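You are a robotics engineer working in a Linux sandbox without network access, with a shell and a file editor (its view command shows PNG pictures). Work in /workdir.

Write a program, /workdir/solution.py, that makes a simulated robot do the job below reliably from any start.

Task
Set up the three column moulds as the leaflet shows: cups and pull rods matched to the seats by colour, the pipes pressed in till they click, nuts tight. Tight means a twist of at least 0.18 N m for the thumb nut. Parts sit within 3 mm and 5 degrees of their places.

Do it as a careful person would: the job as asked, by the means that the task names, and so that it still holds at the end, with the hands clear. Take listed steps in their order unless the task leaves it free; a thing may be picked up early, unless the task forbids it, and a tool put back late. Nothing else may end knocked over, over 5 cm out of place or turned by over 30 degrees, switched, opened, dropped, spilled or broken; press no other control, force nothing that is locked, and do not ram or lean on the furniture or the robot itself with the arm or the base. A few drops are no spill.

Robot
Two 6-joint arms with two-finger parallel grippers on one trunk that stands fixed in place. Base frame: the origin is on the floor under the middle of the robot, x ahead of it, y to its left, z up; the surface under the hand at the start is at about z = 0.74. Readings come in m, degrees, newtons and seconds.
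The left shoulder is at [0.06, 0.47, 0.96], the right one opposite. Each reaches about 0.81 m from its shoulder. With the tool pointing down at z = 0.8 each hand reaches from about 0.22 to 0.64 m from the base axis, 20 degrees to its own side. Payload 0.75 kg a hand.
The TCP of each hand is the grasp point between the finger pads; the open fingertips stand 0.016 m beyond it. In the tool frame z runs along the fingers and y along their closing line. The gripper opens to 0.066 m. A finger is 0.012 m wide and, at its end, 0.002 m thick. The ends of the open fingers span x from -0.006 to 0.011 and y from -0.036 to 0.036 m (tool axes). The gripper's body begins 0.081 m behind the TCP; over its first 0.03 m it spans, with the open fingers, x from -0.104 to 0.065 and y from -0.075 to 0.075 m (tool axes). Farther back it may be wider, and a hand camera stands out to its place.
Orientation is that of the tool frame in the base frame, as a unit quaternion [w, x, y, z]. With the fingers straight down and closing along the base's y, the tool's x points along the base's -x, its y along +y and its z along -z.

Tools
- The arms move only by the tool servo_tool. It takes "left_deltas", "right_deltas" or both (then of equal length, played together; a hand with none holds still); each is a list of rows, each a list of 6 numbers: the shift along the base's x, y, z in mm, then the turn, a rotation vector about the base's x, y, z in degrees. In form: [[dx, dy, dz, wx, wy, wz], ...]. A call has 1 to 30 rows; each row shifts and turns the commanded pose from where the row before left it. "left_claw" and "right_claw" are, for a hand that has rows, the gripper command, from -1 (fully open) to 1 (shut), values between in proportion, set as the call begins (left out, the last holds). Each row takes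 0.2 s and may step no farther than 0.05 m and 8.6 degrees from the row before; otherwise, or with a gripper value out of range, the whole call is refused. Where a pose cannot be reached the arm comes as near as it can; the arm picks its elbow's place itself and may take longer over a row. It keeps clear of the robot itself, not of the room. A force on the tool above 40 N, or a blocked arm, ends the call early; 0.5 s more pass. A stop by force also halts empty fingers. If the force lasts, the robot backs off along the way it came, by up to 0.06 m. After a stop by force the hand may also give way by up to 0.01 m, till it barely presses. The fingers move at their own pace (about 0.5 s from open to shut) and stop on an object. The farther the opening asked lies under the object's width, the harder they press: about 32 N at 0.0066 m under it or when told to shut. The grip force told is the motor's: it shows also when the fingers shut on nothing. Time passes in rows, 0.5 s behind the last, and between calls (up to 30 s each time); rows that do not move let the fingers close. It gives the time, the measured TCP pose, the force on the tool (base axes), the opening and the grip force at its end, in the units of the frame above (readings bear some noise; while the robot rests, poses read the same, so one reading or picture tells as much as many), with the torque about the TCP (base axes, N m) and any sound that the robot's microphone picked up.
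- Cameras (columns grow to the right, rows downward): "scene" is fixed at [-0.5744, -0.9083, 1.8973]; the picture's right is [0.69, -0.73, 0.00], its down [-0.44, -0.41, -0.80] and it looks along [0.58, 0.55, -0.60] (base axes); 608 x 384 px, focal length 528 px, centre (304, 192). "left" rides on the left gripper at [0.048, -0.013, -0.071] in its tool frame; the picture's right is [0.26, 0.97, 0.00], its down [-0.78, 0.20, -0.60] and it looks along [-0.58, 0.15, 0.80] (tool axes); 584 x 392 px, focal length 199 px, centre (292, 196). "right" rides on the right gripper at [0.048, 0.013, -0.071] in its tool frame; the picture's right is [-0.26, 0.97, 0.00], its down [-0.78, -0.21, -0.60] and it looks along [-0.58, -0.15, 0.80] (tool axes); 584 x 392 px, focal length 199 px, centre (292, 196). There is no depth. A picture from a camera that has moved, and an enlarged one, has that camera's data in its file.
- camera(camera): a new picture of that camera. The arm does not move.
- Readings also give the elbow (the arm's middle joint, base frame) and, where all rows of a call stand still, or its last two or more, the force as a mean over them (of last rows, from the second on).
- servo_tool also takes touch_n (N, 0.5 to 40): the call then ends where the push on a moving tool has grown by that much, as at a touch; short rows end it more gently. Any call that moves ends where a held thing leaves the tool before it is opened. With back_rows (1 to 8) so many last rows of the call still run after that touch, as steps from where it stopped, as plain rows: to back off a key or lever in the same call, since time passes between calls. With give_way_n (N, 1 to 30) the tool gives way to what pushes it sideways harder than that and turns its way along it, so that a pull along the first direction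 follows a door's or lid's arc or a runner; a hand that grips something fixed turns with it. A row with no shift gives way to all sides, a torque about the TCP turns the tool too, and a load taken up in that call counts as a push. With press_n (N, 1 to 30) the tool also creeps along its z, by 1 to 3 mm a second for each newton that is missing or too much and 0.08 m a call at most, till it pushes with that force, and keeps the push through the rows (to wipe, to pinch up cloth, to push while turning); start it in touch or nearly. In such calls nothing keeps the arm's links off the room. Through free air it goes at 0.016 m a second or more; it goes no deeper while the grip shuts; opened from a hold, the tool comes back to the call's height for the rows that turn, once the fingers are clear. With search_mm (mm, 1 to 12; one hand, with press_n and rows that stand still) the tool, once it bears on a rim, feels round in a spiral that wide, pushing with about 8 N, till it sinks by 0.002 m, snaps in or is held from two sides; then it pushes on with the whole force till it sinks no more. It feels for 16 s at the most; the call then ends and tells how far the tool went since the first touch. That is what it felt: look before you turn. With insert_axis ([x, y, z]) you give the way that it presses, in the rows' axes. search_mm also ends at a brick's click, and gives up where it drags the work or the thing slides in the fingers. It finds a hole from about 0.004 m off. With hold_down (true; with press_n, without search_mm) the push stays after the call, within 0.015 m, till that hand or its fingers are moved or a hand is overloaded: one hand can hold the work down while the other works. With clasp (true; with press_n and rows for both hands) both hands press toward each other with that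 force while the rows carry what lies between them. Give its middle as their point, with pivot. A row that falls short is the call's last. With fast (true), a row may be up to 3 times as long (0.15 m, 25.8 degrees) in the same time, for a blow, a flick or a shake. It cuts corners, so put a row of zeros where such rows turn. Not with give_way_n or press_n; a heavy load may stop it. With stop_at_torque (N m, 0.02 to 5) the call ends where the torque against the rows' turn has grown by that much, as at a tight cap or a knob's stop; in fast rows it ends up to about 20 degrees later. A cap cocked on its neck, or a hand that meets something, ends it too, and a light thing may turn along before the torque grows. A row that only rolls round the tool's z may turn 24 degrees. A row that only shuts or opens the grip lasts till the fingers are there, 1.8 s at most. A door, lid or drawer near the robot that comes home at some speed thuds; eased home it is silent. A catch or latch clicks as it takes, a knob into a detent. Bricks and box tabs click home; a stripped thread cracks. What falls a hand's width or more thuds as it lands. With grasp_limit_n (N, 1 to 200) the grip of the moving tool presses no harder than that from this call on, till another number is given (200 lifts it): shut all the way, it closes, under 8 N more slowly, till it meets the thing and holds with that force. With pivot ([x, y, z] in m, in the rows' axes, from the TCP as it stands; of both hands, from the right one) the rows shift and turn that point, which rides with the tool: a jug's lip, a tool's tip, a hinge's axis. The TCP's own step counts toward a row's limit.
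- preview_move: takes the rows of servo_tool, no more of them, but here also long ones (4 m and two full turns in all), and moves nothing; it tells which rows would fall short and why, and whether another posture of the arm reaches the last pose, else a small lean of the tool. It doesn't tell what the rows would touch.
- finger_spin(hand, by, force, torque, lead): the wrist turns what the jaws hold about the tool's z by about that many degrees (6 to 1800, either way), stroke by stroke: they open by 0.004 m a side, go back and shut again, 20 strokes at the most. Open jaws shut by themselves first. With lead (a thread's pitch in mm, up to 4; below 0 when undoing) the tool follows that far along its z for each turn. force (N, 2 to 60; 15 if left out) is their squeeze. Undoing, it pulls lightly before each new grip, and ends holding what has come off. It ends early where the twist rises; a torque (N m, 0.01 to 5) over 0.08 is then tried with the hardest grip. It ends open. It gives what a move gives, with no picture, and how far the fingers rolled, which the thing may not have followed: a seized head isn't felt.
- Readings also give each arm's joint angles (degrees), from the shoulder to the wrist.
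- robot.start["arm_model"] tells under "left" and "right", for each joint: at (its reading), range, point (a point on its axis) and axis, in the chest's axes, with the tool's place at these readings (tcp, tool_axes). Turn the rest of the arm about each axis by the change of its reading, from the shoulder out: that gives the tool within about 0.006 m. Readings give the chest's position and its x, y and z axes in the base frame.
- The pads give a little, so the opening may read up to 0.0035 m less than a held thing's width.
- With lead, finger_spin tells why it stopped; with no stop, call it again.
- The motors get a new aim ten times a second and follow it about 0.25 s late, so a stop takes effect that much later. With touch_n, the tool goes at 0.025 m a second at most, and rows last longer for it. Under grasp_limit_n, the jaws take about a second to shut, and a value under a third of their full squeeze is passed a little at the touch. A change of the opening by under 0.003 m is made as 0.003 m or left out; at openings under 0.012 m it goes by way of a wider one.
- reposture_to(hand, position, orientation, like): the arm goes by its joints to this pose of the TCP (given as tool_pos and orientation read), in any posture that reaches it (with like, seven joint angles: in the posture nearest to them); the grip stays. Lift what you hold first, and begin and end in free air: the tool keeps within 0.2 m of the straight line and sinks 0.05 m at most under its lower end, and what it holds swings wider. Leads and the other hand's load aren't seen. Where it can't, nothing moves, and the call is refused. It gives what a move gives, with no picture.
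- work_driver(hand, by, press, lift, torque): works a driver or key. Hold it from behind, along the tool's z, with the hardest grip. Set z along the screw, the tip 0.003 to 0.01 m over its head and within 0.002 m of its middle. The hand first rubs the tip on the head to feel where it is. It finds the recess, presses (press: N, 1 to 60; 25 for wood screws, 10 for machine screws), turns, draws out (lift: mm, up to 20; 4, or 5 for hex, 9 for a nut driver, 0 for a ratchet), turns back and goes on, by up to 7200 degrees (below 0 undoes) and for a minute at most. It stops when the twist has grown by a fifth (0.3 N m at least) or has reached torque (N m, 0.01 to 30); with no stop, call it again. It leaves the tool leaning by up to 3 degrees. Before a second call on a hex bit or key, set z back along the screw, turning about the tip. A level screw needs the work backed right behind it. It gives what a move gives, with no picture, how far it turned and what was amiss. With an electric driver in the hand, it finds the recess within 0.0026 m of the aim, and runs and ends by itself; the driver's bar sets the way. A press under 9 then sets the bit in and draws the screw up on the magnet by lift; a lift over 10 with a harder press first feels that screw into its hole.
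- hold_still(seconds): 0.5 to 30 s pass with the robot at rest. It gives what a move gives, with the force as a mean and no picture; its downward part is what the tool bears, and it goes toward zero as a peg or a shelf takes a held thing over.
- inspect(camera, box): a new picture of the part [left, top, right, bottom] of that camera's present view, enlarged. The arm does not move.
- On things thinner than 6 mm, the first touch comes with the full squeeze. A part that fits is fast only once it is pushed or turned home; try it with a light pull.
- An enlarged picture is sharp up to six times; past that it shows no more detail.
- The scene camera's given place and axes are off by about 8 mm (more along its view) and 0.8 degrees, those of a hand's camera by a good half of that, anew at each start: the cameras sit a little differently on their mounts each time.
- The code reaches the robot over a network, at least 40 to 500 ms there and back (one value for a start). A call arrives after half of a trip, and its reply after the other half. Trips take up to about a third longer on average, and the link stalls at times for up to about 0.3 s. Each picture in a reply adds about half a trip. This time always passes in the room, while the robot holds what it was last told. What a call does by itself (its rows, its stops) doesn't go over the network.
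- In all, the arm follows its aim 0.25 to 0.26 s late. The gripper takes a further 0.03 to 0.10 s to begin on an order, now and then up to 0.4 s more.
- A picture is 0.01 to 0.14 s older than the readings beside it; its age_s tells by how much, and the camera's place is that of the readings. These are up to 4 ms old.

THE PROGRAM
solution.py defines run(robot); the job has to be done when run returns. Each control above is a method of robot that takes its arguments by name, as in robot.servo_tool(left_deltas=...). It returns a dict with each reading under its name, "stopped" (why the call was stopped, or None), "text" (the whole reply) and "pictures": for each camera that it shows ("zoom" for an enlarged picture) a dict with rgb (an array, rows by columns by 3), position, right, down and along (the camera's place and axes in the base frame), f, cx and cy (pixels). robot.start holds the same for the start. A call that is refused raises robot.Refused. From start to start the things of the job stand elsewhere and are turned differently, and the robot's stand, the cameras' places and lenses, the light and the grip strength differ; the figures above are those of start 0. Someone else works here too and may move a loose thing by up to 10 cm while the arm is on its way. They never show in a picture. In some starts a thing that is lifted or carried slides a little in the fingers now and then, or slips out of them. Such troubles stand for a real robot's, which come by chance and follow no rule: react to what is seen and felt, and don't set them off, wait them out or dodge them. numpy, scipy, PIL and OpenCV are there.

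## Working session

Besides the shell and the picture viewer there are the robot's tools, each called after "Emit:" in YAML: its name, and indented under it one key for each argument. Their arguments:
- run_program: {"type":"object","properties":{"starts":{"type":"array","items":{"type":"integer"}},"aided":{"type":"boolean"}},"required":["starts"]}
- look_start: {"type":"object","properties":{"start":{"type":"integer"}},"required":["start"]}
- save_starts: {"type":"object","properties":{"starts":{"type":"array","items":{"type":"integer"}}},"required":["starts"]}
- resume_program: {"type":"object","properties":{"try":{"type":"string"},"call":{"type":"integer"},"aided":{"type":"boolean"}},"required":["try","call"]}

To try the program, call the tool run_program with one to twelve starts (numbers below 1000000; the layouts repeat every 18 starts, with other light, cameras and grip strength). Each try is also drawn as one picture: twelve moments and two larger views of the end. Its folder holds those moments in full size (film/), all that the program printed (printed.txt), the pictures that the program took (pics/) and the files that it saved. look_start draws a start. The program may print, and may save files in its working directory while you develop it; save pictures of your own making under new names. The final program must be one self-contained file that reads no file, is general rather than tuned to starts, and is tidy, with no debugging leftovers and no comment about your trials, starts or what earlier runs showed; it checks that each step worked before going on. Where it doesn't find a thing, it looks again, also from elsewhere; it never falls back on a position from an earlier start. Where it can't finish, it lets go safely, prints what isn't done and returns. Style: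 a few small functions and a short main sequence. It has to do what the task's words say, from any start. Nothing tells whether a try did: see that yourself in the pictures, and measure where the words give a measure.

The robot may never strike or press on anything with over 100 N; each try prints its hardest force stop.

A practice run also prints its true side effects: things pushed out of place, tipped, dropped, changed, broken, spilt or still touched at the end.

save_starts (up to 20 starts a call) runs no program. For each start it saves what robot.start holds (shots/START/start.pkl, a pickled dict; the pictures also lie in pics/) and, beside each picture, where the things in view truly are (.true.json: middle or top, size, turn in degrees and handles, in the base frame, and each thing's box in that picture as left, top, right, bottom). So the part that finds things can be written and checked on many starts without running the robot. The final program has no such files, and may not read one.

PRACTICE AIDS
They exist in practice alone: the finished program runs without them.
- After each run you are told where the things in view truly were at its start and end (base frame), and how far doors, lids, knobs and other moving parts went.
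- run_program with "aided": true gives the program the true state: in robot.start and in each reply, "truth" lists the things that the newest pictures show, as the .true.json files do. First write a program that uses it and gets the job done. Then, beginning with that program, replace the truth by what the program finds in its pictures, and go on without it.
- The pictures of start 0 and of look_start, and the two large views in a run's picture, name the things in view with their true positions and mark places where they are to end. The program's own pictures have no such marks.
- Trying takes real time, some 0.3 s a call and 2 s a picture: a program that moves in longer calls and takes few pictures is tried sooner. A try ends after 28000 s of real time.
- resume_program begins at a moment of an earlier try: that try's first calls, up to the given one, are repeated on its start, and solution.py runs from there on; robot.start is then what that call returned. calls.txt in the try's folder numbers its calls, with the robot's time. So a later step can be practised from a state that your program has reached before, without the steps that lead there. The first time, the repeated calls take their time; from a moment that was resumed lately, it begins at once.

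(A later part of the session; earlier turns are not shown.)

Emit:
run_program:
  starts: [54,55,57,58,59,60,61,62,63,64,69,70]
  aided: true

```text
start 54: the program ran to its end; ended at 1642 s after 865 calls; force stops 0; side effects: none; picture: runs/027_start54/film.png
truly, at the start (base frame, m): column mould base middle [0.478, -0.044, 0.803], turned -90.0 degrees; pink base cup middle [0.319, -0.026, 0.756], turned 90.0 degrees; pink pull rod middle [0.511, -0.381, 0.833], turned 89.0 degrees; pouring collar middle [0.322, 0.187, 0.761], turned 91.0 degrees; yellow base cup middle [0.309, -0.115, 0.756], turned 19.0 degrees; yellow pull rod middle [0.291, -0.378, 0.833], turned 89.0 degrees; pouring collar middle [0.418, 0.175, 0.761], turned -98.0 degrees; blue base cup middle [0.319, 0.054, 0.756], turned 90.0 degrees; blue pull rod middle [0.444, -0.371, 0.833], turned 26.0 degrees; pouring collar middle [0.506, 0.19, 0.761], turned 91.0 degrees; wooden brace middle [0.402, -0.301, 0.749], turned 179.0 degrees; mould pipe middle [0.321, 0.269, 0.804], turned 91.0 degrees; mould pipe middle [0.444, 0.257, 0.766], turned 147.0 degrees; mould pipe middle [0.505, 0.272, 0.804], turned 91.0 degrees; thumb nut middle [0.295, -0.178, 0.753], turned 90.0 degrees; thumb nut middle [0.343, -0.178, 0.753], turned 90.0 degrees
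truly, at the end (base frame, m): column mould base middle [0.481, -0.047, 0.803], turned -92.0 degrees; pink base cup middle [0.487, 0.024, 0.776], turned 178.0 degrees; pink pull rod middle [0.486, 0.024, 0.857], turned -153.0 degrees; pouring collar middle [0.482, -0.118, 0.895], turned 44.0 degrees; yellow base cup middle [0.485, -0.048, 0.776], turned -27.0 degrees; yellow pull rod middle [0.485, -0.048, 0.857], turned -94.0 degrees; pouring collar middle [0.487, 0.023, 0.895], turned 4.0 degrees; blue base cup middle [0.482, -0.118, 0.776], turned -16.0 degrees; blue pull rod middle [0.481, -0.117, 0.857], turned 54.0 degrees; pouring collar middle [0.485, -0.048, 0.895], turned -167.0 degrees; wooden brace middle [0.484, -0.047, 0.85], turned -92.0 degrees; mould pipe middle [0.485, -0.048, 0.828], turned -79.0 degrees; mould pipe middle [0.487, 0.024, 0.828], turned 163.0 degrees; mould pipe middle [0.482, -0.118, 0.828], turned 30.0 degrees; thumb nut middle [0.489, 0.09, 0.864], turned 77.0 degrees; thumb nut middle [0.479, -0.184, 0.864], turned 39.0 degrees
The three moulds are set up.

start 55: the program ran to its end; ended at 2133 s after 1082 calls; force stops 0; side effects: none; picture: runs/027_start55/film.png
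truly, at the start (base frame, m): column mould base middle [0.512, -0.115, 0.803], turned -84.0 degrees; pink base cup middle [0.369, -0.076, 0.756], turned 90.0 degrees; pink pull rod middle [0.569, -0.426, 0.833], turned 90.0 degrees; pouring collar middle [0.373, 0.121, 0.761], turned 88.0 degrees; yellow base cup middle [0.369, -0.156, 0.756], turned 90.0 degrees; yellow pull rod middle [0.349, -0.426, 0.833], turned 90.0 degrees; pouring collar middle [0.464, 0.117, 0.761], turned 88.0 degrees; blue base cup middle [0.369, 0.004, 0.756], turned 90.0 degrees; blue pull rod middle [0.459, -0.426, 0.833], turned 90.0 degrees; pouring collar middle [0.556, 0.113, 0.761], turned 88.0 degrees; wooden brace middle [0.459, -0.348, 0.749], turned 180.0 degrees; mould pipe middle [0.376, 0.203, 0.804], turned 88.0 degrees; mould pipe middle [0.441, 0.214, 0.804], turned 159.0 degrees; mould pipe middle [0.56, 0.195, 0.804], turned 88.0 degrees; thumb nut middle [0.308, -0.183, 0.751], turned -11.0 degrees; thumb nut middle [0.393, -0.228, 0.753], turned 90.0 degrees
truly, at the end (base frame, m): column mould base middle [0.507, -0.116, 0.803], turned -84.0 degrees; pink base cup middle [0.504, -0.045, 0.776], turned -160.0 degrees; pink pull rod middle [0.503, -0.044, 0.857], turned -48.0 degrees; pouring collar middle [0.518, -0.187, 0.895], turned 50.0 degrees; yellow base cup middle [0.511, -0.115, 0.776], turned 125.0 degrees; yellow pull rod middle [0.511, -0.115, 0.857], turned -39.0 degrees; pouring collar middle [0.51, -0.115, 0.895], turned 108.0 degrees; blue base cup middle [0.518, -0.187, 0.776], turned -7.0 degrees; blue pull rod middle [0.518, -0.186, 0.857], turned 127.0 degrees; pouring collar middle [0.504, -0.045, 0.895], turned 109.0 degrees; wooden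 brace middle [0.511, -0.117, 0.85], turned 96.0 degrees; mould pipe middle [0.504, -0.045, 0.828], turned -134.0 degrees; mould pipe middle [0.511, -0.115, 0.828], turned 105.0 degrees; mould pipe middle [0.518, -0.187, 0.828], turned 36.0 degrees; thumb nut middle [0.524, -0.252, 0.864], turned -43.0 degrees; thumb nut middle [0.496, 0.02, 0.864], turned 46.0 degrees
Trouble: the pink rod has left the fingers
Trouble: the hand does not get down to the pink rod
Trouble: the pink rod does not go in
The three moulds are set up.

start 57: the program ran to its end; ended at 1873 s after 900 calls; force stops 0; side effects: none; picture: runs/027_start57/film.png
truly, at the start (base frame, m): column mould base middle [0.523, -0.119, 0.803], turned -84.0 degrees; pink base cup middle [0.35, -0.079, 0.756], turned 104.0 degrees; pink pull rod middle [0.549, -0.429, 0.833], turned 90.0 degrees; pouring collar middle [0.377, 0.127, 0.761], turned 86.0 degrees; yellow base cup middle [0.369, -0.156, 0.756], turned 90.0 degrees; yellow pull rod middle [0.329, -0.428, 0.833], turned 90.0 degrees; pouring collar middle [0.46, 0.101, 0.761], turned 64.0 degrees; blue base cup middle [0.369, 0.004, 0.756], turned 90.0 degrees; blue pull rod middle [0.439, -0.429, 0.833], turned 90.0 degrees; pouring collar middle [0.56, 0.113, 0.761], turned 86.0 degrees; wooden brace middle [0.44, -0.351, 0.749], turned 180.0 degrees; mould pipe middle [0.383, 0.209, 0.804], turned 86.0 degrees; mould pipe middle [0.449, 0.221, 0.804], turned 86.0 degrees; mould pipe middle [0.566, 0.195, 0.804], turned 86.0 degrees; thumb nut middle [0.308, -0.244, 0.751], turned -68.0 degrees; thumb nut middle [0.393, -0.228, 0.753], turned 90.0 degrees
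truly, at the end (base frame, m): column mould base middle [0.527, -0.123, 0.803], turned -85.0 degrees; pink base cup middle [0.525, -0.051, 0.776], turned 49.0 degrees; pink pull rod middle [0.525, -0.05, 0.857], turned 20.0 degrees; pouring collar middle [0.538, -0.194, 0.895], turned 110.0 degrees; yellow base cup middle [0.531, -0.122, 0.776], turned 27.0 degrees; yellow pull rod middle [0.532, -0.121, 0.857], turned -10.0 degrees; pouring collar middle [0.532, -0.122, 0.895], turned 25.0 degrees; blue base cup middle [0.537, -0.194, 0.776], turned -7.0 degrees; blue pull rod middle [0.537, -0.194, 0.857], turned 79.0 degrees; pouring collar middle [0.525, -0.051, 0.895], turned 136.0 degrees; wooden brace middle [0.531, -0.122, 0.85], turned 95.0 degrees; mould pipe middle [0.525, -0.051, 0.828], turned -135.0 degrees; mould pipe middle [0.531, -0.122, 0.828], turned 48.0 degrees; mould pipe middle [0.537, -0.194, 0.828], turned 6.0 degrees; thumb nut middle [0.518, 0.014, 0.864], turned 90.0 degrees; thumb nut middle [0.543, -0.259, 0.864], turned 30.0 degrees
The three moulds are set up.

start 58: the program ran to its end; ended at 2075 s after 970 calls; force stops 0; side effects: none; picture: runs/027_start58/film.png
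truly, at the start (base frame, m): column mould base middle [0.519, -0.059, 0.803], turned -99.0 degrees; pink base cup middle [0.359, -0.017, 0.756], turned -103.0 degrees; pink pull rod middle [0.599, -0.368, 0.833], turned 90.0 degrees; pouring collar middle [0.377, 0.185, 0.761], turned 87.0 degrees; yellow base cup middle [0.369, -0.106, 0.756], turned 90.0 degrees; yellow pull rod middle [0.379, -0.367, 0.833], turned 90.0 degrees; pouring collar middle [0.468, 0.18, 0.761], turned 87.0 degrees; blue base cup middle [0.369, 0.054, 0.756], turned 90.0 degrees; blue pull rod middle [0.489, -0.368, 0.833], turned 90.0 degrees; pouring collar middle [0.56, 0.175, 0.761], turned 87.0 degrees; wooden brace middle [0.49, -0.29, 0.749], turned 180.0 degrees; mould pipe middle [0.381, 0.266, 0.804], turned 87.0 degrees; mould pipe middle [0.498, 0.268, 0.804], turned -28.0 degrees; mould pipe middle [0.565, 0.257, 0.804], turned 87.0 degrees; thumb nut middle [0.294, -0.113, 0.749], turned 152.0 degrees; thumb nut middle [0.393, -0.178, 0.753], turned 90.0 degrees
truly, at the end (base frame, m): column mould base middle [0.521, -0.059, 0.803], turned -102.0 degrees; pink base cup middle [0.538, 0.012, 0.776], turned -147.0 degrees; pink pull rod middle [0.539, 0.012, 0.857], turned 48.0 degrees; pouring collar middle [0.509, -0.128, 0.895], turned 49.0 degrees; yellow base cup middle [0.523, -0.058, 0.776], turned -57.0 degrees; yellow pull rod middle [0.522, -0.058, 0.857], turned -43.0 degrees; pouring collar middle [0.523, -0.058, 0.895], turned -1.0 degrees; blue base cup middle [0.509, -0.129, 0.776], turned -10.0 degrees; blue pull rod middle [0.508, -0.128, 0.857], turned 109.0 degrees; pouring collar middle [0.539, 0.011, 0.895], turned 152.0 degrees; wooden brace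 middle [0.524, -0.058, 0.85], turned 78.0 degrees; mould pipe middle [0.538, 0.012, 0.828], turned -104.0 degrees; mould pipe middle [0.523, -0.058, 0.828], turned -65.0 degrees; mould pipe middle [0.509, -0.129, 0.828], turned 20.0 degrees; thumb nut middle [0.551, 0.075, 0.864], turned 149.0 degrees; thumb nut middle [0.496, -0.193, 0.864], turned -61.0 degrees
Trouble: the right arm was stopped: stopped in row 5 (right hand): the held thing left the tool; the commanded pose is now the measured one
The three moulds are set up.

start 59: the program ran to its end; ended at 2078 s after 980 calls; force stops 0; side effects: none; picture: runs/027_start59/film.png
truly, at the start (base frame, m): column mould base middle [0.522, 0.052, 0.803], turned -95.0 degrees; pink base cup middle [0.369, 0.074, 0.756], turned 90.0 degrees; pink pull rod middle [0.597, -0.274, 0.833], turned 92.0 degrees; pouring collar middle [0.367, 0.272, 0.761], turned 90.0 degrees; yellow base cup middle [0.389, -0.008, 0.756], turned -136.0 degrees; yellow pull rod middle [0.378, -0.28, 0.833], turned 92.0 degrees; pouring collar middle [0.459, 0.272, 0.761], turned 90.0 degrees; blue base cup middle [0.369, 0.154, 0.756], turned 90.0 degrees; blue pull rod middle [0.487, -0.277, 0.833], turned 92.0 degrees; pouring collar middle [0.551, 0.272, 0.761], turned 90.0 degrees; wooden brace middle [0.485, -0.199, 0.749], turned -178.0 degrees; mould pipe middle [0.367, 0.354, 0.804], turned 90.0 degrees; mould pipe middle [0.432, 0.361, 0.804], turned 147.0 degrees; mould pipe middle [0.551, 0.354, 0.804], turned 90.0 degrees; thumb nut middle [0.308, -0.097, 0.751], turned -97.0 degrees; thumb nut middle [0.393, -0.078, 0.753], turned 90.0 degrees
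truly, at the end (base frame, m): column mould base middle [0.514, 0.053, 0.803], turned -95.0 degrees; pink base cup middle [0.524, 0.124, 0.776], turned 175.0 degrees; pink pull rod middle [0.524, 0.123, 0.857], turned 176.0 degrees; pouring collar middle [0.512, -0.019, 0.895], turned -34.0 degrees; yellow base cup middle [0.518, 0.053, 0.776], turned -126.0 degrees; yellow pull rod middle [0.519, 0.053, 0.857], turned -153.0 degrees; pouring collar middle [0.525, 0.124, 0.895], turned 177.0 degrees; blue base cup middle [0.512, -0.019, 0.776], turned 24.0 degrees; blue pull rod middle [0.513, -0.018, 0.857], turned 25.0 degrees; pouring collar middle [0.518, 0.053, 0.895], turned -177.0 degrees; wooden brace middle [0.518, 0.054, 0.85], turned -95.0 degrees; mould pipe middle [0.524, 0.124, 0.828], turned 88.0 degrees; mould pipe middle [0.512, -0.019, 0.828], turned -101.0 degrees; mould pipe middle [0.518, 0.053, 0.828], turned 74.0 degrees; thumb nut middle [0.506, -0.084, 0.864], turned 81.0 degrees; thumb nut middle [0.528, 0.189, 0.864], turned 81.0 degrees
Trouble: the brace cannot be made out in the fingers
The three moulds are set up.

start 60: the program ran to its end; ended at 2182 s after 1006 calls; force stops 0; side effects: none; picture: runs/027_start60/film.png
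truly, at the start (base frame, m): column mould base middle [0.554, -0.103, 0.803], turned -85.0 degrees; pink base cup middle [0.419, -0.076, 0.756], turned 90.0 degrees; pink pull rod middle [0.643, -0.416, 0.833], turned 97.0 degrees; pouring collar middle [0.438, 0.141, 0.761], turned 90.0 degrees; yellow base cup middle [0.411, -0.154, 0.756], turned 3.0 degrees; yellow pull rod middle [0.425, -0.443, 0.833], turned 97.0 degrees; pouring collar middle [0.53, 0.141, 0.761], turned 90.0 degrees; blue base cup middle [0.419, 0.004, 0.756], turned 90.0 degrees; blue pull rod middle [0.581, -0.428, 0.833], turned 27.0 degrees; pouring collar middle [0.622, 0.141, 0.761], turned 90.0 degrees; wooden brace middle [0.525, -0.352, 0.749], turned -173.0 degrees; mould pipe middle [0.438, 0.223, 0.804], turned 90.0 degrees; mould pipe middle [0.53, 0.223, 0.804], turned 90.0 degrees; mould pipe middle [0.622, 0.223, 0.804], turned 90.0 degrees; thumb nut middle [0.351, -0.243, 0.749], turned -118.0 degrees; thumb nut middle [0.443, -0.228, 0.753], turned 90.0 degrees
truly, at the end (base frame, m): column mould base middle [0.549, -0.108, 0.803], turned -87.0 degrees; pink base cup middle [0.548, -0.036, 0.776], turned 10.0 degrees; pink pull rod middle [0.548, -0.036, 0.857], turned 42.0 degrees; pouring collar middle [0.552, -0.107, 0.895], turned 86.0 degrees; yellow base cup middle [0.552, -0.107, 0.776], turned -54.0 degrees; yellow pull rod middle [0.551, -0.106, 0.857], turned -11.0 degrees; pouring collar middle [0.556, -0.178, 0.895], turned 54.0 degrees; blue base cup middle [0.556, -0.179, 0.776], turned 3.0 degrees; blue pull rod middle [0.556, -0.178, 0.857], turned 42.0 degrees; pouring collar middle [0.549, -0.037, 0.895], turned 108.0 degrees; wooden brace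 middle [0.552, -0.107, 0.85], turned -87.0 degrees; mould pipe middle [0.548, -0.036, 0.828], turned -57.0 degrees; mould pipe middle [0.552, -0.107, 0.828], turned 81.0 degrees; mould pipe middle [0.556, -0.179, 0.828], turned 35.0 degrees; thumb nut middle [0.559, -0.244, 0.864], turned 89.0 degrees; thumb nut middle [0.545, 0.029, 0.864], turned 76.0 degrees
Trouble: the left arm was stopped: stopped in row 5 (left hand): the held thing left the tool; the commanded pose is now the measured one
Trouble: the collar is not where it was
The three moulds are set up.

start 61: the program ran to its end; ended at 1981 s after 984 calls; force stops 0; side effects: none; picture: runs/027_start61/film.png
truly, at the start (base frame, m): column mould base middle [0.51, -0.111, 0.803], turned -92.0 degrees; pink base cup middle [0.369, -0.076, 0.756], turned 90.0 degrees; pink pull rod middle [0.565, -0.417, 0.833], turned 92.0 degrees; pouring collar middle [0.373, 0.14, 0.761], turned 84.0 degrees; yellow base cup middle [0.369, -0.156, 0.756], turned 90.0 degrees; yellow pull rod middle [0.345, -0.425, 0.833], turned 92.0 degrees; pouring collar middle [0.464, 0.131, 0.761], turned 84.0 degrees; blue base cup middle [0.369, 0.004, 0.756], turned 90.0 degrees; blue pull rod middle [0.506, -0.419, 0.833], turned -1.0 degrees; pouring collar middle [0.556, 0.122, 0.761], turned 84.0 degrees; wooden brace middle [0.452, -0.343, 0.749], turned -178.0 degrees; mould pipe middle [0.381, 0.222, 0.804], turned 84.0 degrees; mould pipe middle [0.462, 0.207, 0.766], turned 170.0 degrees; mould pipe middle [0.564, 0.204, 0.804], turned 84.0 degrees; thumb nut middle [0.294, -0.137, 0.749], turned -93.0 degrees; thumb nut middle [0.393, -0.228, 0.753], turned 90.0 degrees
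truly, at the end (base frame, m): column mould base middle [0.518, -0.112, 0.803], turned -93.0 degrees; pink base cup middle [0.525, -0.041, 0.776], turned -156.0 degrees; pink pull rod middle [0.526, -0.042, 0.857], turned -165.0 degrees; pouring collar middle [0.518, -0.184, 0.895], turned 38.0 degrees; yellow base cup middle [0.522, -0.113, 0.776], turned 148.0 degrees; yellow pull rod middle [0.523, -0.113, 0.857], turned -106.0 degrees; pouring collar middle [0.522, -0.113, 0.895], turned 127.0 degrees; blue base cup middle [0.518, -0.184, 0.776], turned -3.0 degrees; blue pull rod middle [0.519, -0.183, 0.857], turned 27.0 degrees; pouring collar middle [0.526, -0.042, 0.895], turned 111.0 degrees; wooden brace middle [0.522, -0.112, 0.85], turned -93.0 degrees; mould pipe middle [0.522, -0.113, 0.828], turned 36.0 degrees; mould pipe middle [0.525, -0.041, 0.828], turned 175.0 degrees; mould pipe middle [0.518, -0.184, 0.828], turned 38.0 degrees; thumb nut middle [0.528, 0.024, 0.864], turned -98.0 degrees; thumb nut middle [0.514, -0.249, 0.864], turned -23.0 degrees
The three moulds are set up.

start 62: the program ran to its end; ended at 4088 s after 1226 calls; force stops 0; side effects: none; picture: runs/027_start62/film.png
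truly, at the start (base frame, m): column mould base middle [0.495, -0.014, 0.803], turned -92.0 degrees; pink base cup middle [0.369, 0.024, 0.756], turned 90.0 degrees; pink pull rod middle [0.569, -0.326, 0.833], turned 90.0 degrees; pouring collar middle [0.365, 0.23, 0.761], turned 89.0 degrees; yellow base cup middle [0.369, -0.056, 0.756], turned 90.0 degrees; yellow pull rod middle [0.349, -0.326, 0.833], turned 90.0 degrees; pouring collar middle [0.457, 0.229, 0.761], turned 89.0 degrees; blue base cup middle [0.369, 0.104, 0.756], turned 90.0 degrees; blue pull rod middle [0.436, -0.311, 0.833], turned -78.0 degrees; pouring collar middle [0.549, 0.228, 0.761], turned 89.0 degrees; wooden brace middle [0.459, -0.248, 0.749], turned 180.0 degrees; mould pipe middle [0.366, 0.312, 0.804], turned 89.0 degrees; mould pipe middle [0.458, 0.311, 0.804], turned 89.0 degrees; mould pipe middle [0.55, 0.31, 0.804], turned 89.0 degrees; thumb nut middle [0.296, -0.022, 0.749], turned -116.0 degrees; thumb nut middle [0.393, -0.128, 0.753], turned 90.0 degrees
truly, at the end (base frame, m): column mould base middle [0.494, -0.013, 0.803], turned -91.0 degrees; pink base cup middle [0.499, 0.059, 0.776], turned -152.0 degrees; pink pull rod middle [0.569, -0.326, 0.833], turned 90.0 degrees; pouring collar middle [0.365, 0.23, 0.761], turned 89.0 degrees; yellow base cup middle [0.497, -0.013, 0.776], turned -35.0 degrees; yellow pull rod middle [0.349, -0.326, 0.833], turned 90.0 degrees; pouring collar middle [0.457, 0.229, 0.761], turned 89.0 degrees; blue base cup middle [0.496, -0.085, 0.776], turned -3.0 degrees; blue pull rod middle [0.436, -0.311, 0.833], turned -78.0 degrees; pouring collar middle [0.549, 0.228, 0.761], turned 89.0 degrees; wooden brace middle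 [0.498, -0.013, 0.85], turned 89.0 degrees; mould pipe middle [0.499, 0.059, 0.828], turned -151.0 degrees; mould pipe middle [0.497, -0.013, 0.828], turned -150.0 degrees; mould pipe middle [0.496, -0.085, 0.828], turned -30.0 degrees; thumb nut middle [0.148, 0.09, 0.055], turned 116.0 degrees; thumb nut middle [0.5, 0.124, 0.864], turned 24.0 degrees
Trouble: the pipe has left the fingers
Trouble: the hand does not get down to the pipe
Trouble: the hand does not get down to the pipe
Trouble: the hand does not get down to the pipe
Trouble: the nut is not where it was
Trouble: the nut has left the fingers
Trouble: no nut is in sight
Trouble: no nut is in sight
Trouble: no nut is in sight
Trouble: no nut is in sight
Trouble: no nut is in sight
Trouble: no nut is in sight
Trouble: no nut is in sight
Trouble: no nut is in sight
Trouble: no nut is in sight
Not in place: collar, collar, collar, pink rod, yellow rod, blue rod, nut
The job is not finished.

start 63: the program ran to its end; ended at 1944 s after 993 calls; force stops 0; side effects: none; picture: runs/027_start63/film.png
truly, at the start (base frame, m): column mould base middle [0.525, -0.103, 0.803], turned -91.0 degrees; pink base cup middle [0.384, -0.083, 0.756], turned 23.0 degrees; pink pull rod middle [0.581, -0.427, 0.833], turned 87.0 degrees; pouring collar middle [0.379, 0.126, 0.761], turned 91.0 degrees; yellow base cup middle [0.369, -0.156, 0.756], turned 90.0 degrees; yellow pull rod middle [0.361, -0.417, 0.833], turned 87.0 degrees; pouring collar middle [0.471, 0.128, 0.761], turned 91.0 degrees; blue base cup middle [0.369, 0.004, 0.756], turned 90.0 degrees; blue pull rod middle [0.428, -0.417, 0.833], turned 8.0 degrees; pouring collar middle [0.563, 0.13, 0.761], turned 91.0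 degrees; wooden brace middle [0.474, -0.344, 0.749], turned 177.0 degrees; mould pipe middle [0.377, 0.208, 0.804], turned 91.0 degrees; mould pipe middle [0.469, 0.21, 0.804], turned 91.0 degrees; mould pipe middle [0.561, 0.211, 0.804], turned 91.0 degrees; thumb nut middle [0.308, -0.213, 0.751], turned 84.0 degrees; thumb nut middle [0.393, -0.228, 0.753], turned 90.0 degrees
truly, at the end (base frame, m): column mould base middle [0.534, -0.105, 0.803], turned -96.0 degrees; pink base cup middle [0.546, -0.034, 0.776], turned 136.0 degrees; pink pull rod middle [0.546, -0.034, 0.857], turned 20.0 degrees; pouring collar middle [0.531, -0.176, 0.895], turned 100.0 degrees; yellow base cup middle [0.538, -0.105, 0.776], turned 25.0 degrees; yellow pull rod middle [0.538, -0.104, 0.857], turned -113.0 degrees; pouring collar middle [0.538, -0.104, 0.895], turned 25.0 degrees; blue base cup middle [0.53, -0.176, 0.776], turned -21.0 degrees; blue pull rod middle [0.531, -0.176, 0.857], turned 16.0 degrees; pouring collar middle [0.546, -0.033, 0.895], turned 132.0 degrees; wooden brace middle [0.538, -0.104, 0.85], turned 83.0 degrees; mould pipe middle [0.538, -0.105, 0.828], turned 55.0 degrees; mould pipe middle [0.53, -0.176, 0.828], turned 39.0 degrees; mould pipe middle [0.546, -0.034, 0.828], turned 143.0 degrees; thumb nut middle [0.522, -0.241, 0.864], turned -101.0 degrees; thumb nut middle [0.553, 0.031, 0.864], turned 27.0 degrees
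The three moulds are set up.

start 64: the program ran to its end; ended at 1868 s after 905 calls; force stops 0; side effects: none; picture: runs/027_start64/film.png
truly, at the start (base frame, m): column mould base middle [0.5, -0.124, 0.803], turned -87.0 degrees; pink base cup middle [0.369, -0.076, 0.756], turned 90.0 degrees; pink pull rod middle [0.569, -0.426, 0.833], turned 90.0 degrees; pouring collar middle [0.363, 0.155, 0.761], turned 90.0 degrees; yellow base cup middle [0.369, -0.156, 0.756], turned 90.0 degrees; yellow pull rod middle [0.349, -0.426, 0.833], turned 90.0 degrees; pouring collar middle [0.455, 0.154, 0.761], turned 90.0 degrees; blue base cup middle [0.369, 0.004, 0.756], turned 90.0 degrees; blue pull rod middle [0.474, -0.411, 0.833], turned 1.0 degrees; pouring collar middle [0.547, 0.154, 0.761], turned 90.0 degrees; wooden brace middle [0.459, -0.348, 0.749], turned 180.0 degrees; mould pipe middle [0.363, 0.237, 0.804], turned 90.0 degrees; mould pipe middle [0.426, 0.225, 0.766], turned 30.0 degrees; mould pipe middle [0.547, 0.236, 0.804], turned 90.0 degrees; thumb nut middle [0.308, -0.183, 0.751], turned -34.0 degrees; thumb nut middle [0.393, -0.228, 0.753], turned 90.0 degrees
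truly, at the end (base frame, m): column mould base middle [0.503, -0.124, 0.803], turned -90.0 degrees; pink base cup middle [0.506, -0.052, 0.776], turned 76.0 degrees; pink pull rod middle [0.506, -0.053, 0.857], turned 45.0 degrees; pouring collar middle [0.506, -0.195, 0.895], turned 91.0 degrees; yellow base cup middle [0.506, -0.123, 0.776], turned -17.0 degrees; yellow pull rod middle [0.505, -0.124, 0.857], turned 135.0 degrees; pouring collar middle [0.507, -0.052, 0.895], turned -165.0 degrees; blue base cup middle [0.506, -0.196, 0.776], turned -17.0 degrees; blue pull rod middle [0.506, -0.195, 0.857], turned 16.0 degrees; pouring collar middle [0.506, -0.124, 0.895], turned 61.0 degrees; wooden brace middle [0.506, -0.123, 0.85], turned -90.0 degrees; mould pipe middle [0.506, -0.123, 0.828], turned 45.0 degrees; mould pipe middle [0.506, -0.052, 0.828], turned 149.0 degrees; mould pipe middle [0.506, -0.196, 0.828], turned 31.0 degrees; thumb nut middle [0.505, 0.013, 0.864], turned -50.0 degrees; thumb nut middle [0.506, -0.261, 0.864], turned -88.0 degrees
The three moulds are set up.

start 69: the program ran to its end; ended at 3082 s after 1180 calls; force stops 0; side effects: none; picture: runs/027_start69/film.png
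truly, at the start (base frame, m): column mould base middle [0.501, -0.102, 0.803], turned -89.0 degrees; pink base cup middle [0.369, -0.076, 0.756], turned 90.0 degrees; pink pull rod middle [0.596, -0.423, 0.833], turned 91.0 degrees; pouring collar middle [0.392, 0.148, 0.761], turned 84.0 degrees; yellow base cup middle [0.369, -0.156, 0.756], turned 90.0 degrees; yellow pull rod middle [0.376, -0.426, 0.833], turned 91.0 degrees; pouring collar middle [0.482, 0.149, 0.761], turned 4.0 degrees; blue base cup middle [0.369, 0.004, 0.756], turned 90.0 degrees; blue pull rod middle [0.441, -0.432, 0.833], turned 136.0 degrees; pouring collar middle [0.576, 0.13, 0.761], turned 84.0 degrees; wooden brace middle [0.485, -0.346, 0.749], turned -179.0 degrees; mould pipe middle [0.4, 0.23, 0.804], turned 84.0 degrees; mould pipe middle [0.492, 0.221, 0.804], turned 84.0 degrees; mould pipe middle [0.584, 0.212, 0.804], turned 84.0 degrees; thumb nut middle [0.289, -0.223, 0.749], turned -163.0 degrees; thumb nut middle [0.393, -0.228, 0.753], turned 90.0 degrees
truly, at the end (base frame, m): column mould base middle [0.505, -0.103, 0.803], turned -89.0 degrees; pink base cup middle [0.507, -0.03, 0.776], turned -46.0 degrees; pink pull rod middle [0.632, -0.204, 0.753], turned -12.0 degrees; pouring collar middle [0.392, 0.148, 0.761], turned 84.0 degrees; yellow base cup middle [0.508, -0.102, 0.776], turned 123.0 degrees; yellow pull rod middle [0.376, -0.426, 0.833], turned 91.0 degrees; pouring collar middle [0.482, 0.149, 0.761], turned 4.0 degrees; blue base cup middle [0.511, -0.174, 0.776], turned 1.0 degrees; blue pull rod middle [0.441, -0.432, 0.833], turned 136.0 degrees; pouring collar middle [0.576, 0.13, 0.761], turned 84.0 degrees; wooden brace middle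 [0.509, -0.102, 0.85], turned 91.0 degrees; mould pipe middle [0.508, -0.102, 0.828], turned 57.0 degrees; mould pipe middle [0.507, -0.03, 0.828], turned 173.0 degrees; mould pipe middle [0.511, -0.174, 0.828], turned 12.0 degrees; thumb nut middle [0.505, 0.034, 0.864], turned 176.0 degrees; thumb nut middle [0.511, -0.24, 0.864], turned -64.0 degrees
Trouble: the pink cup has left the fingers
Trouble: the pink rod has left the fingers
Trouble: no pink rod is in sight
Trouble: no pink rod is in sight
Trouble: no pink rod is in sight
Trouble: no pink rod is in sight
Trouble: no pink rod is in sight
Trouble: no pink rod is in sight
Trouble: no pink rod is in sight
Trouble: no pink rod is in sight
Not in place: collar, collar, collar, pink rod, yellow rod, blue rod
The job is not finished.

start 70: the program ran to its end; ended at 1934 s after 909 calls; force stops 0; side effects: none; picture: runs/027_start70/film.png
truly, at the start (base frame, m): column mould base middle [0.499, 0.054, 0.803], turned -87.0 degrees; pink base cup middle [0.369, 0.074, 0.756], turned 90.0 degrees; pink pull rod middle [0.607, -0.269, 0.833], turned 92.0 degrees; pouring collar middle [0.391, 0.278, 0.761], turned 95.0 degrees; yellow base cup middle [0.369, -0.006, 0.756], turned 90.0 degrees; yellow pull rod middle [0.387, -0.276, 0.833], turned 92.0 degrees; pouring collar middle [0.482, 0.286, 0.761], turned 95.0 degrees; blue base cup middle [0.369, 0.154, 0.756], turned 90.0 degrees; blue pull rod middle [0.544, -0.275, 0.833], turned 19.0 degrees; pouring collar middle [0.574, 0.293, 0.761], turned 95.0 degrees; wooden brace middle [0.494, -0.194, 0.749], turned -178.0 degrees; mould pipe middle [0.384, 0.36, 0.804], turned 95.0 degrees; mould pipe middle [0.476, 0.367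, 0.804], turned 95.0 degrees; mould pipe middle [0.567, 0.375, 0.804], turned 95.0 degrees; thumb nut middle [0.294, -0.086, 0.749], turned 57.0 degrees; thumb nut middle [0.393, -0.078, 0.753], turned 90.0 degrees
truly, at the end (base frame, m): column mould base middle [0.491, 0.049, 0.803], turned -89.0 degrees; pink base cup middle [0.494, 0.121, 0.776], turned 163.0 degrees; pink pull rod middle [0.494, 0.12, 0.857], turned 148.0 degrees; pouring collar middle [0.495, -0.023, 0.895], turned -156.0 degrees; yellow base cup middle [0.494, 0.049, 0.776], turned 103.0 degrees; yellow pull rod middle [0.494, 0.05, 0.857], turned -117.0 degrees; pouring collar middle [0.494, 0.049, 0.895], turned -118.0 degrees; blue base cup middle [0.495, -0.022, 0.776], turned -134.0 degrees; blue pull rod middle [0.494, -0.022, 0.857], turned 80.0 degrees; pouring collar middle [0.494, 0.121, 0.895], turned 66.0 degrees; wooden brace middle [0.495, 0.05, 0.85], turned -89.0 degrees; mould pipe middle [0.494, 0.121, 0.828], turned 57.0 degrees; mould pipe middle [0.495, -0.022, 0.828], turned -145.0 degrees; mould pipe middle [0.494, 0.049, 0.828], turned 80.0 degrees; thumb nut middle [0.493, 0.186, 0.864], turned 41.0 degrees; thumb nut middle [0.496, -0.088, 0.864], turned 86.0 degrees
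Trouble: the collar is not where it was
The three moulds are set up.
```

```bash
cd /workdir; cat tmp/st.py | head -30; python3 tmp/st.py 027 | cut -c1-220 | head -30; for r in 025_start39 025_start40 027_start58 027_start60; do echo "-- $r"; W=170 ./lg $r | grep -B7 -A12 "!! Trouble: the .* arm was stopped" | grep -vE "look #|^ ~" | cut -c1-150; done
```

```text
import sys,re,glob
for d in sorted(glob.glob(f'/workdir/runs/{sys.argv[1]}_start*'),key=lambda s:int(s.split('start')[1])):
    out=[];cur=None
    for l in open(d+'/log.txt'):
        if l.startswith('== put'):
            w=l.split();cur=[w[2][0]+w[3][:3] if w[3]!='call' else w[2][:3],''];out.append(cur)
        elif cur is None: continue
        elif l.startswith('fetch'):
            m=re.search(r"\('(\w)\w+', (-?\d+)\)",l);cur[1]+=' '+m[1]+m[2]+('R' if 'relay' in l else '')+':'
        elif l.startswith('lined up'): cur[1]+='.'
        elif l.startswith('down'): cur[1]+='d'
        elif l.startswith('!!'): cur[1]+='!'
    print(d.split('start')[1],' |'.join(a+b for a,b in out))
54 pcup r24:.d |ycup r12:.d |bcup r12:..d |pip l0R: r12:.d |pip l36:.d |pip l-72R: l24:.d |bra r12:..d |nut r0R: l12:.d |nut r0:.d |prod r48:.d |yrod r36:.d |brod r24:.d |col r36:..d |col l48:..d |col l36:..d!
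55 pcup r24:.d |ycup r12:.d |bcup r12:.d |pip l12R: r12:.d |pip l12R: r12:.d |pip l36:.d |bra r12:..d |nut r0R: l24:.d |nut r0:.d |prod r36:!! r48:! r60:........! r36:.d |yrod r36:.d |brod r24:.d |col r36:..d |col l12R: 
57 pcup r12:.d |ycup r12:..d |bcup r12:.d |pip l24R: r0:.d |pip l12R: r12:.d |pip l36:.d |bra r12:...d |nut r36:.d |nut r0:.d |prod r36:.d |yrod r36:.d |brod r24:.d |col r36:..d |col r48:..d |col l48:..d!
58 pcup r36:.d |ycup r24:.d |bcup r12:.d |pip l12R: r12:.d |pip l0R: r24:.d |pip l36:.d.d |bra r24:! r12:..d |nut l24:.d |nut r0:.d |prod r48:.d |yrod r36:...d |brod r24:.d |col l0R: r24:..d |col l48:..d |col l36:..d!
59 pcup l12:.d |ycup l24:.d |bcup r36:.d |pip l36:.d |pip l24:..d |pip l12:.d |bra r60:! r48:....d |nut l24:.d.d |nut r12:.d |prod r12R: l36:.d |yrod r60:.d |brod r48:.d |col l48:..d |col l36:..d |col l24:..d!
60 pcup r24:.d |ycup r12:.d |bcup r12:.d |pip l24R: r12:.d |pip l24R:! l12R: r24:.d |pip l48:.d |bra r12:..d |nut r0R: l36:.d |nut r0:.d |prod r48:.d |yrod r36:.d |brod r24:.d |col l12R: r24:! r12:..d |col l12R: r24:...d
61 pcup r24:.d |ycup r12:.d |bcup r12:.d |pip l24R: r0:.d |pip l12R: r12:.d |pip l-72R: r24:.d |bra r0:..d |nut l24:.d |nut r0:.d |prod r48:.d |yrod r36:.d |brod r24:.d |col r36:..d |col l12R: r24:..d |col l48:..d!
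62 pcup l24:.d |ycup r24:.d |bcup r24:.d |pip l0R: r12:!! r36:! r36:! r48:! r-72R: r24:.d |pip l36:.d |pip l24:..d |bra r24:..d |nut l12:! l36:!! l24:.d |nut!!!!!!!!!!!
63 pcup r24:.d |ycup r12:.d |bcup r12:.d |pip l12R: r12:.d |pip l12R: r12:.d |pip l36:..d |bra r12:..d |nut r0R: l24:.d |nut r12:......d |prod r48:.d |yrod r36:.d |brod r24:..d |col r36:..d |col r48:..d |col l48:..d!
64 pcup r12:.d |ycup r0:.d |bcup r12:.d |pip l24R: r0:.d |pip l12R: r12:.d |pip l48:.d |bra r0:...d |nut l36:.d |nut r0:.d |prod r36:.d |yrod r24:.d |brod r24:.d |col r36:..d |col l12R: r12:..d |col l48:..d!
69 pcup r24:!! r36:.d |ycup r12:.d |bcup r12:.d |pip l24R: r0:.d |pip l12R: r12:.d |pip l36:.d |bra r12:...d |nut r0R: l24:.d |nut r0:.d |prod r48:!!!!!!!!!!!!
70 pcup l12:.d |ycup l12:.d |bcup l24:.d |pip l36:..d |pip l24:.d |pip l12:.d |bra r60:..d |nut l12:.d |nut r12:...d |prod r24R: l24:.d |yrod r48:.d |brod r36:.d |col l48:! l48:..d |col l36:..d |col l12:..d!
-- 025_start39
 #274 t480 R7} [474.8 -347.1 774.9] F [-0.4, -0.1, 2.0] o 65.5 
 #275 t483 R10} [473.5 -346.7 760.7] F [-1.7, -0.9, 3.4] o 65.5 
 #276 t484 R3, c: 1.0} [473.7 -346.7 760.5] F [-1.26, -0.24, 3.46] o 57.0 
 #277 t486 R5} [470.3 -347. 792. ] F [1.7, 1.0, -5.7] o 57.0 
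in hand brace 57.0 33.1
 #278 t488 R17} [459.6 -317.4 872.5] F [3.4, 0.5, -1.1] o 0.0 {'stopped': 'stopped in row 4 (right hand): the held thing left the tool; the commanded 
!! Trouble: the right arm was stopped: stopped in row 4 (right hand): the held thing left the tool; the commanded pose is now the measured one
 #279 t489 R3, c: 0.45} [458.7 -317.5 872.6] F [-2.88, -0.96, -0.57] o 17.9 
 #280 t493 R14} [457. -317.4 918.3] F [0.7, -0.3, -3.9] o 17.9 
 #281 t498 R23, c: -1.0} [312.2 -316. 1148.6] F [4.3, 1.9, 4.2] o 66.0 
found brace 0.72 [433.3 -327.6 749.5] 0.74
fetch brace 1.71 ('right', 12) 
 #283 t508 R25, c: -1.0} [460.2 -339.4 789.9] F [-6.9, -0.8, 2.5] o 66.0 
 #285 t510 R10} [463.4 -339.8 777.9] F [-5.9, -1.3, 2.4] o 66.0 
 #287 t513 R7} [464.9 -341. 777.6] F [-1.8, -0.4, 0.3] o 66.0 
 #288 t515 R7} [462.7 -340.9 778.1] F [-2.1, -1.7, 1.2] o 66.0 
-- 025_start40
 #190 t340 L11} [380.5 262.2 854.5] F [-2.1, 0.6, 2.7] o 62.0 
 #191 t342 L8} [380.8 261.8 852. ] F [-2.6, 1.8, 2.6] o 62.0 
 #192 t343 L3, c: 1.0} [380.6 261.9 852. ] F [-3.51, 1.74, 1.5] o 42.5 
 #193 t345 L5} [379.6 262.8 883.6] F [1.2, -0.2, -3.7] o 42.5 
in hand pipe 42.5 33.1
 #194 t347 L30} [421.8 231.1 1027.3] F [-2.1, 0.6, 0.2] o 0.0 {'stopped': 'stopped in row 5 (left hand): the held thing left the tool; the commanded p
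!! Trouble: the left arm was stopped: stopped in row 5 (left hand): the held thing left the tool; the commanded pose is now the measured one
 #195 t349 L3, c: 0.45} [421.5 231.3 1027.4] F [-5.38, 3.01, -1.79] o 18.0 
 #196 t355 L26, c: -1.0} [305.5 268.1 1144.4] F [3.8, -2.5, 5.3] o 66.0 
found pipe 0.8 [396. 232.1 800.8] 0.33
fetch pipe 6.75 ('left', 36) 
 #198 t364 L26, c: -0.88} [402.6 229.5 893. ] F [-7.7, 3.4, -0.3] o 62.0 
 #200 t366 L9} [403.7 228.7 885.8] F [1.3, -0.2, 2.2] o 62.0 
 #202 t369 L7} [402.3 229.3 884.3] F [3.8, -2.1, -0.1] o 62.0 
 #203 t372 L11} [402.3 229.1 859.6] F [0.9, 1.0, 2.9] o 62.0 
 #204 t374 L8} [401.6 229. 853.4] F [3.3, -1.7, 1.6] o 62.0 
-- 027_start58
 #294 t576 R7} [506.9 -292.8 778.5] F [-2.7, -0.9, 0.5] o 65.9 
 #295 t578 R7} [507. -292.9 778.5] F [-10.1, -4.2, 1.8] o 65.9 
 #296 t580 R6} [508.8 -291.3 777.6] F [2.7, 1.8, 0.8] o 65.9 
 #297 t582 R9} [507.4 -292.1 767.8] F [-7.8, -2.0, 3.2] o 65.9 
 #298 t585 R7} [507.4 -292.2 764.3] F [-7.0, -3.0, 2.1] o 65.9 
 #299 t586 R3, c: 1.0} [507.6 -292. 764.2] F [-6.75, -2.32, 2.03] o 57.3 
 #300 t588 R5} [507.1 -293.1 795.1] F [0.5, 1.2, -0.2] o 0.0 {'stopped': 'stopped in row 5 (right hand): the held thing left the tool; the commanded p
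!! Trouble: the right arm was stopped: stopped in row 5 (right hand): the held thing left the tool; the commanded pose is now the measured one
 #301 t590 R3, c: 0.45} [507. -293.1 795.1] F [1.0, 0.46, 0.49] o 17.9 
 #302 t594 R14} [505.4 -293.7 841.7] F [-1.2, -0.4, -3.0] o 17.9 
 #303 t599 R24, c: -1.0} [307.3 -311.4 1146.4] F [4.9, 3.5, 4.5] o 65.6 
found brace 0.78 [483.6 -293. 749.6] 0.05
fetch brace 4.11 ('right', 12) 
 #305 t609 R30, c: -1.0} [535.6 -287.2 949.2] F [-2.1, -0.2, 1.3] o 65.6 
 #306 t611 R4, c: -1.0} [521.3 -296. 796.8] F [1.4, -0.6, 2.0] o 65.6 
 #308 t614 R10} [520.8 -293.9 778.7] F [-9.3, -3.2, 1.6] o 65.6 
 #310 t617 R10} [521.9 -294.2 779.8] F [-1.7, 0.8, -2.5] o 65.6 
-- 027_start60
 #173 t335 L9} [533.4 229.9 885.1] F [-3.2, 2.5, 0.5] o 61.8 
 #175 t337 L7} [532.7 231.1 884.5] F [-3.5, 2.4, 0.5] o 61.8 
 #176 t340 L11} [533.7 228.9 858.7] F [-1.0, 0.1, 2.4] o 61.8 
 #177 t343 L8} [532.8 230.5 853.3] F [-1.3, 0.2, 1.7] o 61.8 
 #178 t344 L3, c: 1.0} [533. 230.7 853.2] F [-1.93, 0.11, 2.42] o 42.6 
 #179 t346 L5} [532. 231.5 884.3] F [-2.8, 0.6, -0.1] o 0.0 {'stopped': 'stopped in row 5 (left hand): the held thing left the tool; the commanded pos
!! Trouble: the left arm was stopped: stopped in row 5 (left hand): the held thing left the tool; the commanded pose is now the measured one
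 #180 t348 L3, c: 0.45} [532. 231.4 884.3] F [-1.81, 0.92, 0.17] o 18.0 
 #181 t352 L14} [531. 232. 928.2] F [0.9, 0.1, -4.6] o 18.0 
 #182 t353 L5, c: -1.0} [439.6 248.9 1018.4] F [6.7, -4.0, 1.2] o 66.0 
found pipe 0.81 [526.8 235.5 801.9] 0.7
fetch pipe 7.09 ('left', 12) relay [419.2 15.4 744.2] 0
 #184 t361 L5, c: -0.88} [528.9 233.5 900.2] F [-8.4, 3.7, -0.9] o 62.0 
 #186 t364 L10} [534.4 228. 888. ] F [-0.7, -0.2, 1.7] o 62.0 
 #188 t367 L9} [531.8 229.7 884.5] F [5.7, -2.6, -1.9] o 62.0 
 #189 t370 L11} [532.5 229.7 861.1] F [0.0, 0.1, 2.4] o 62.0 
```

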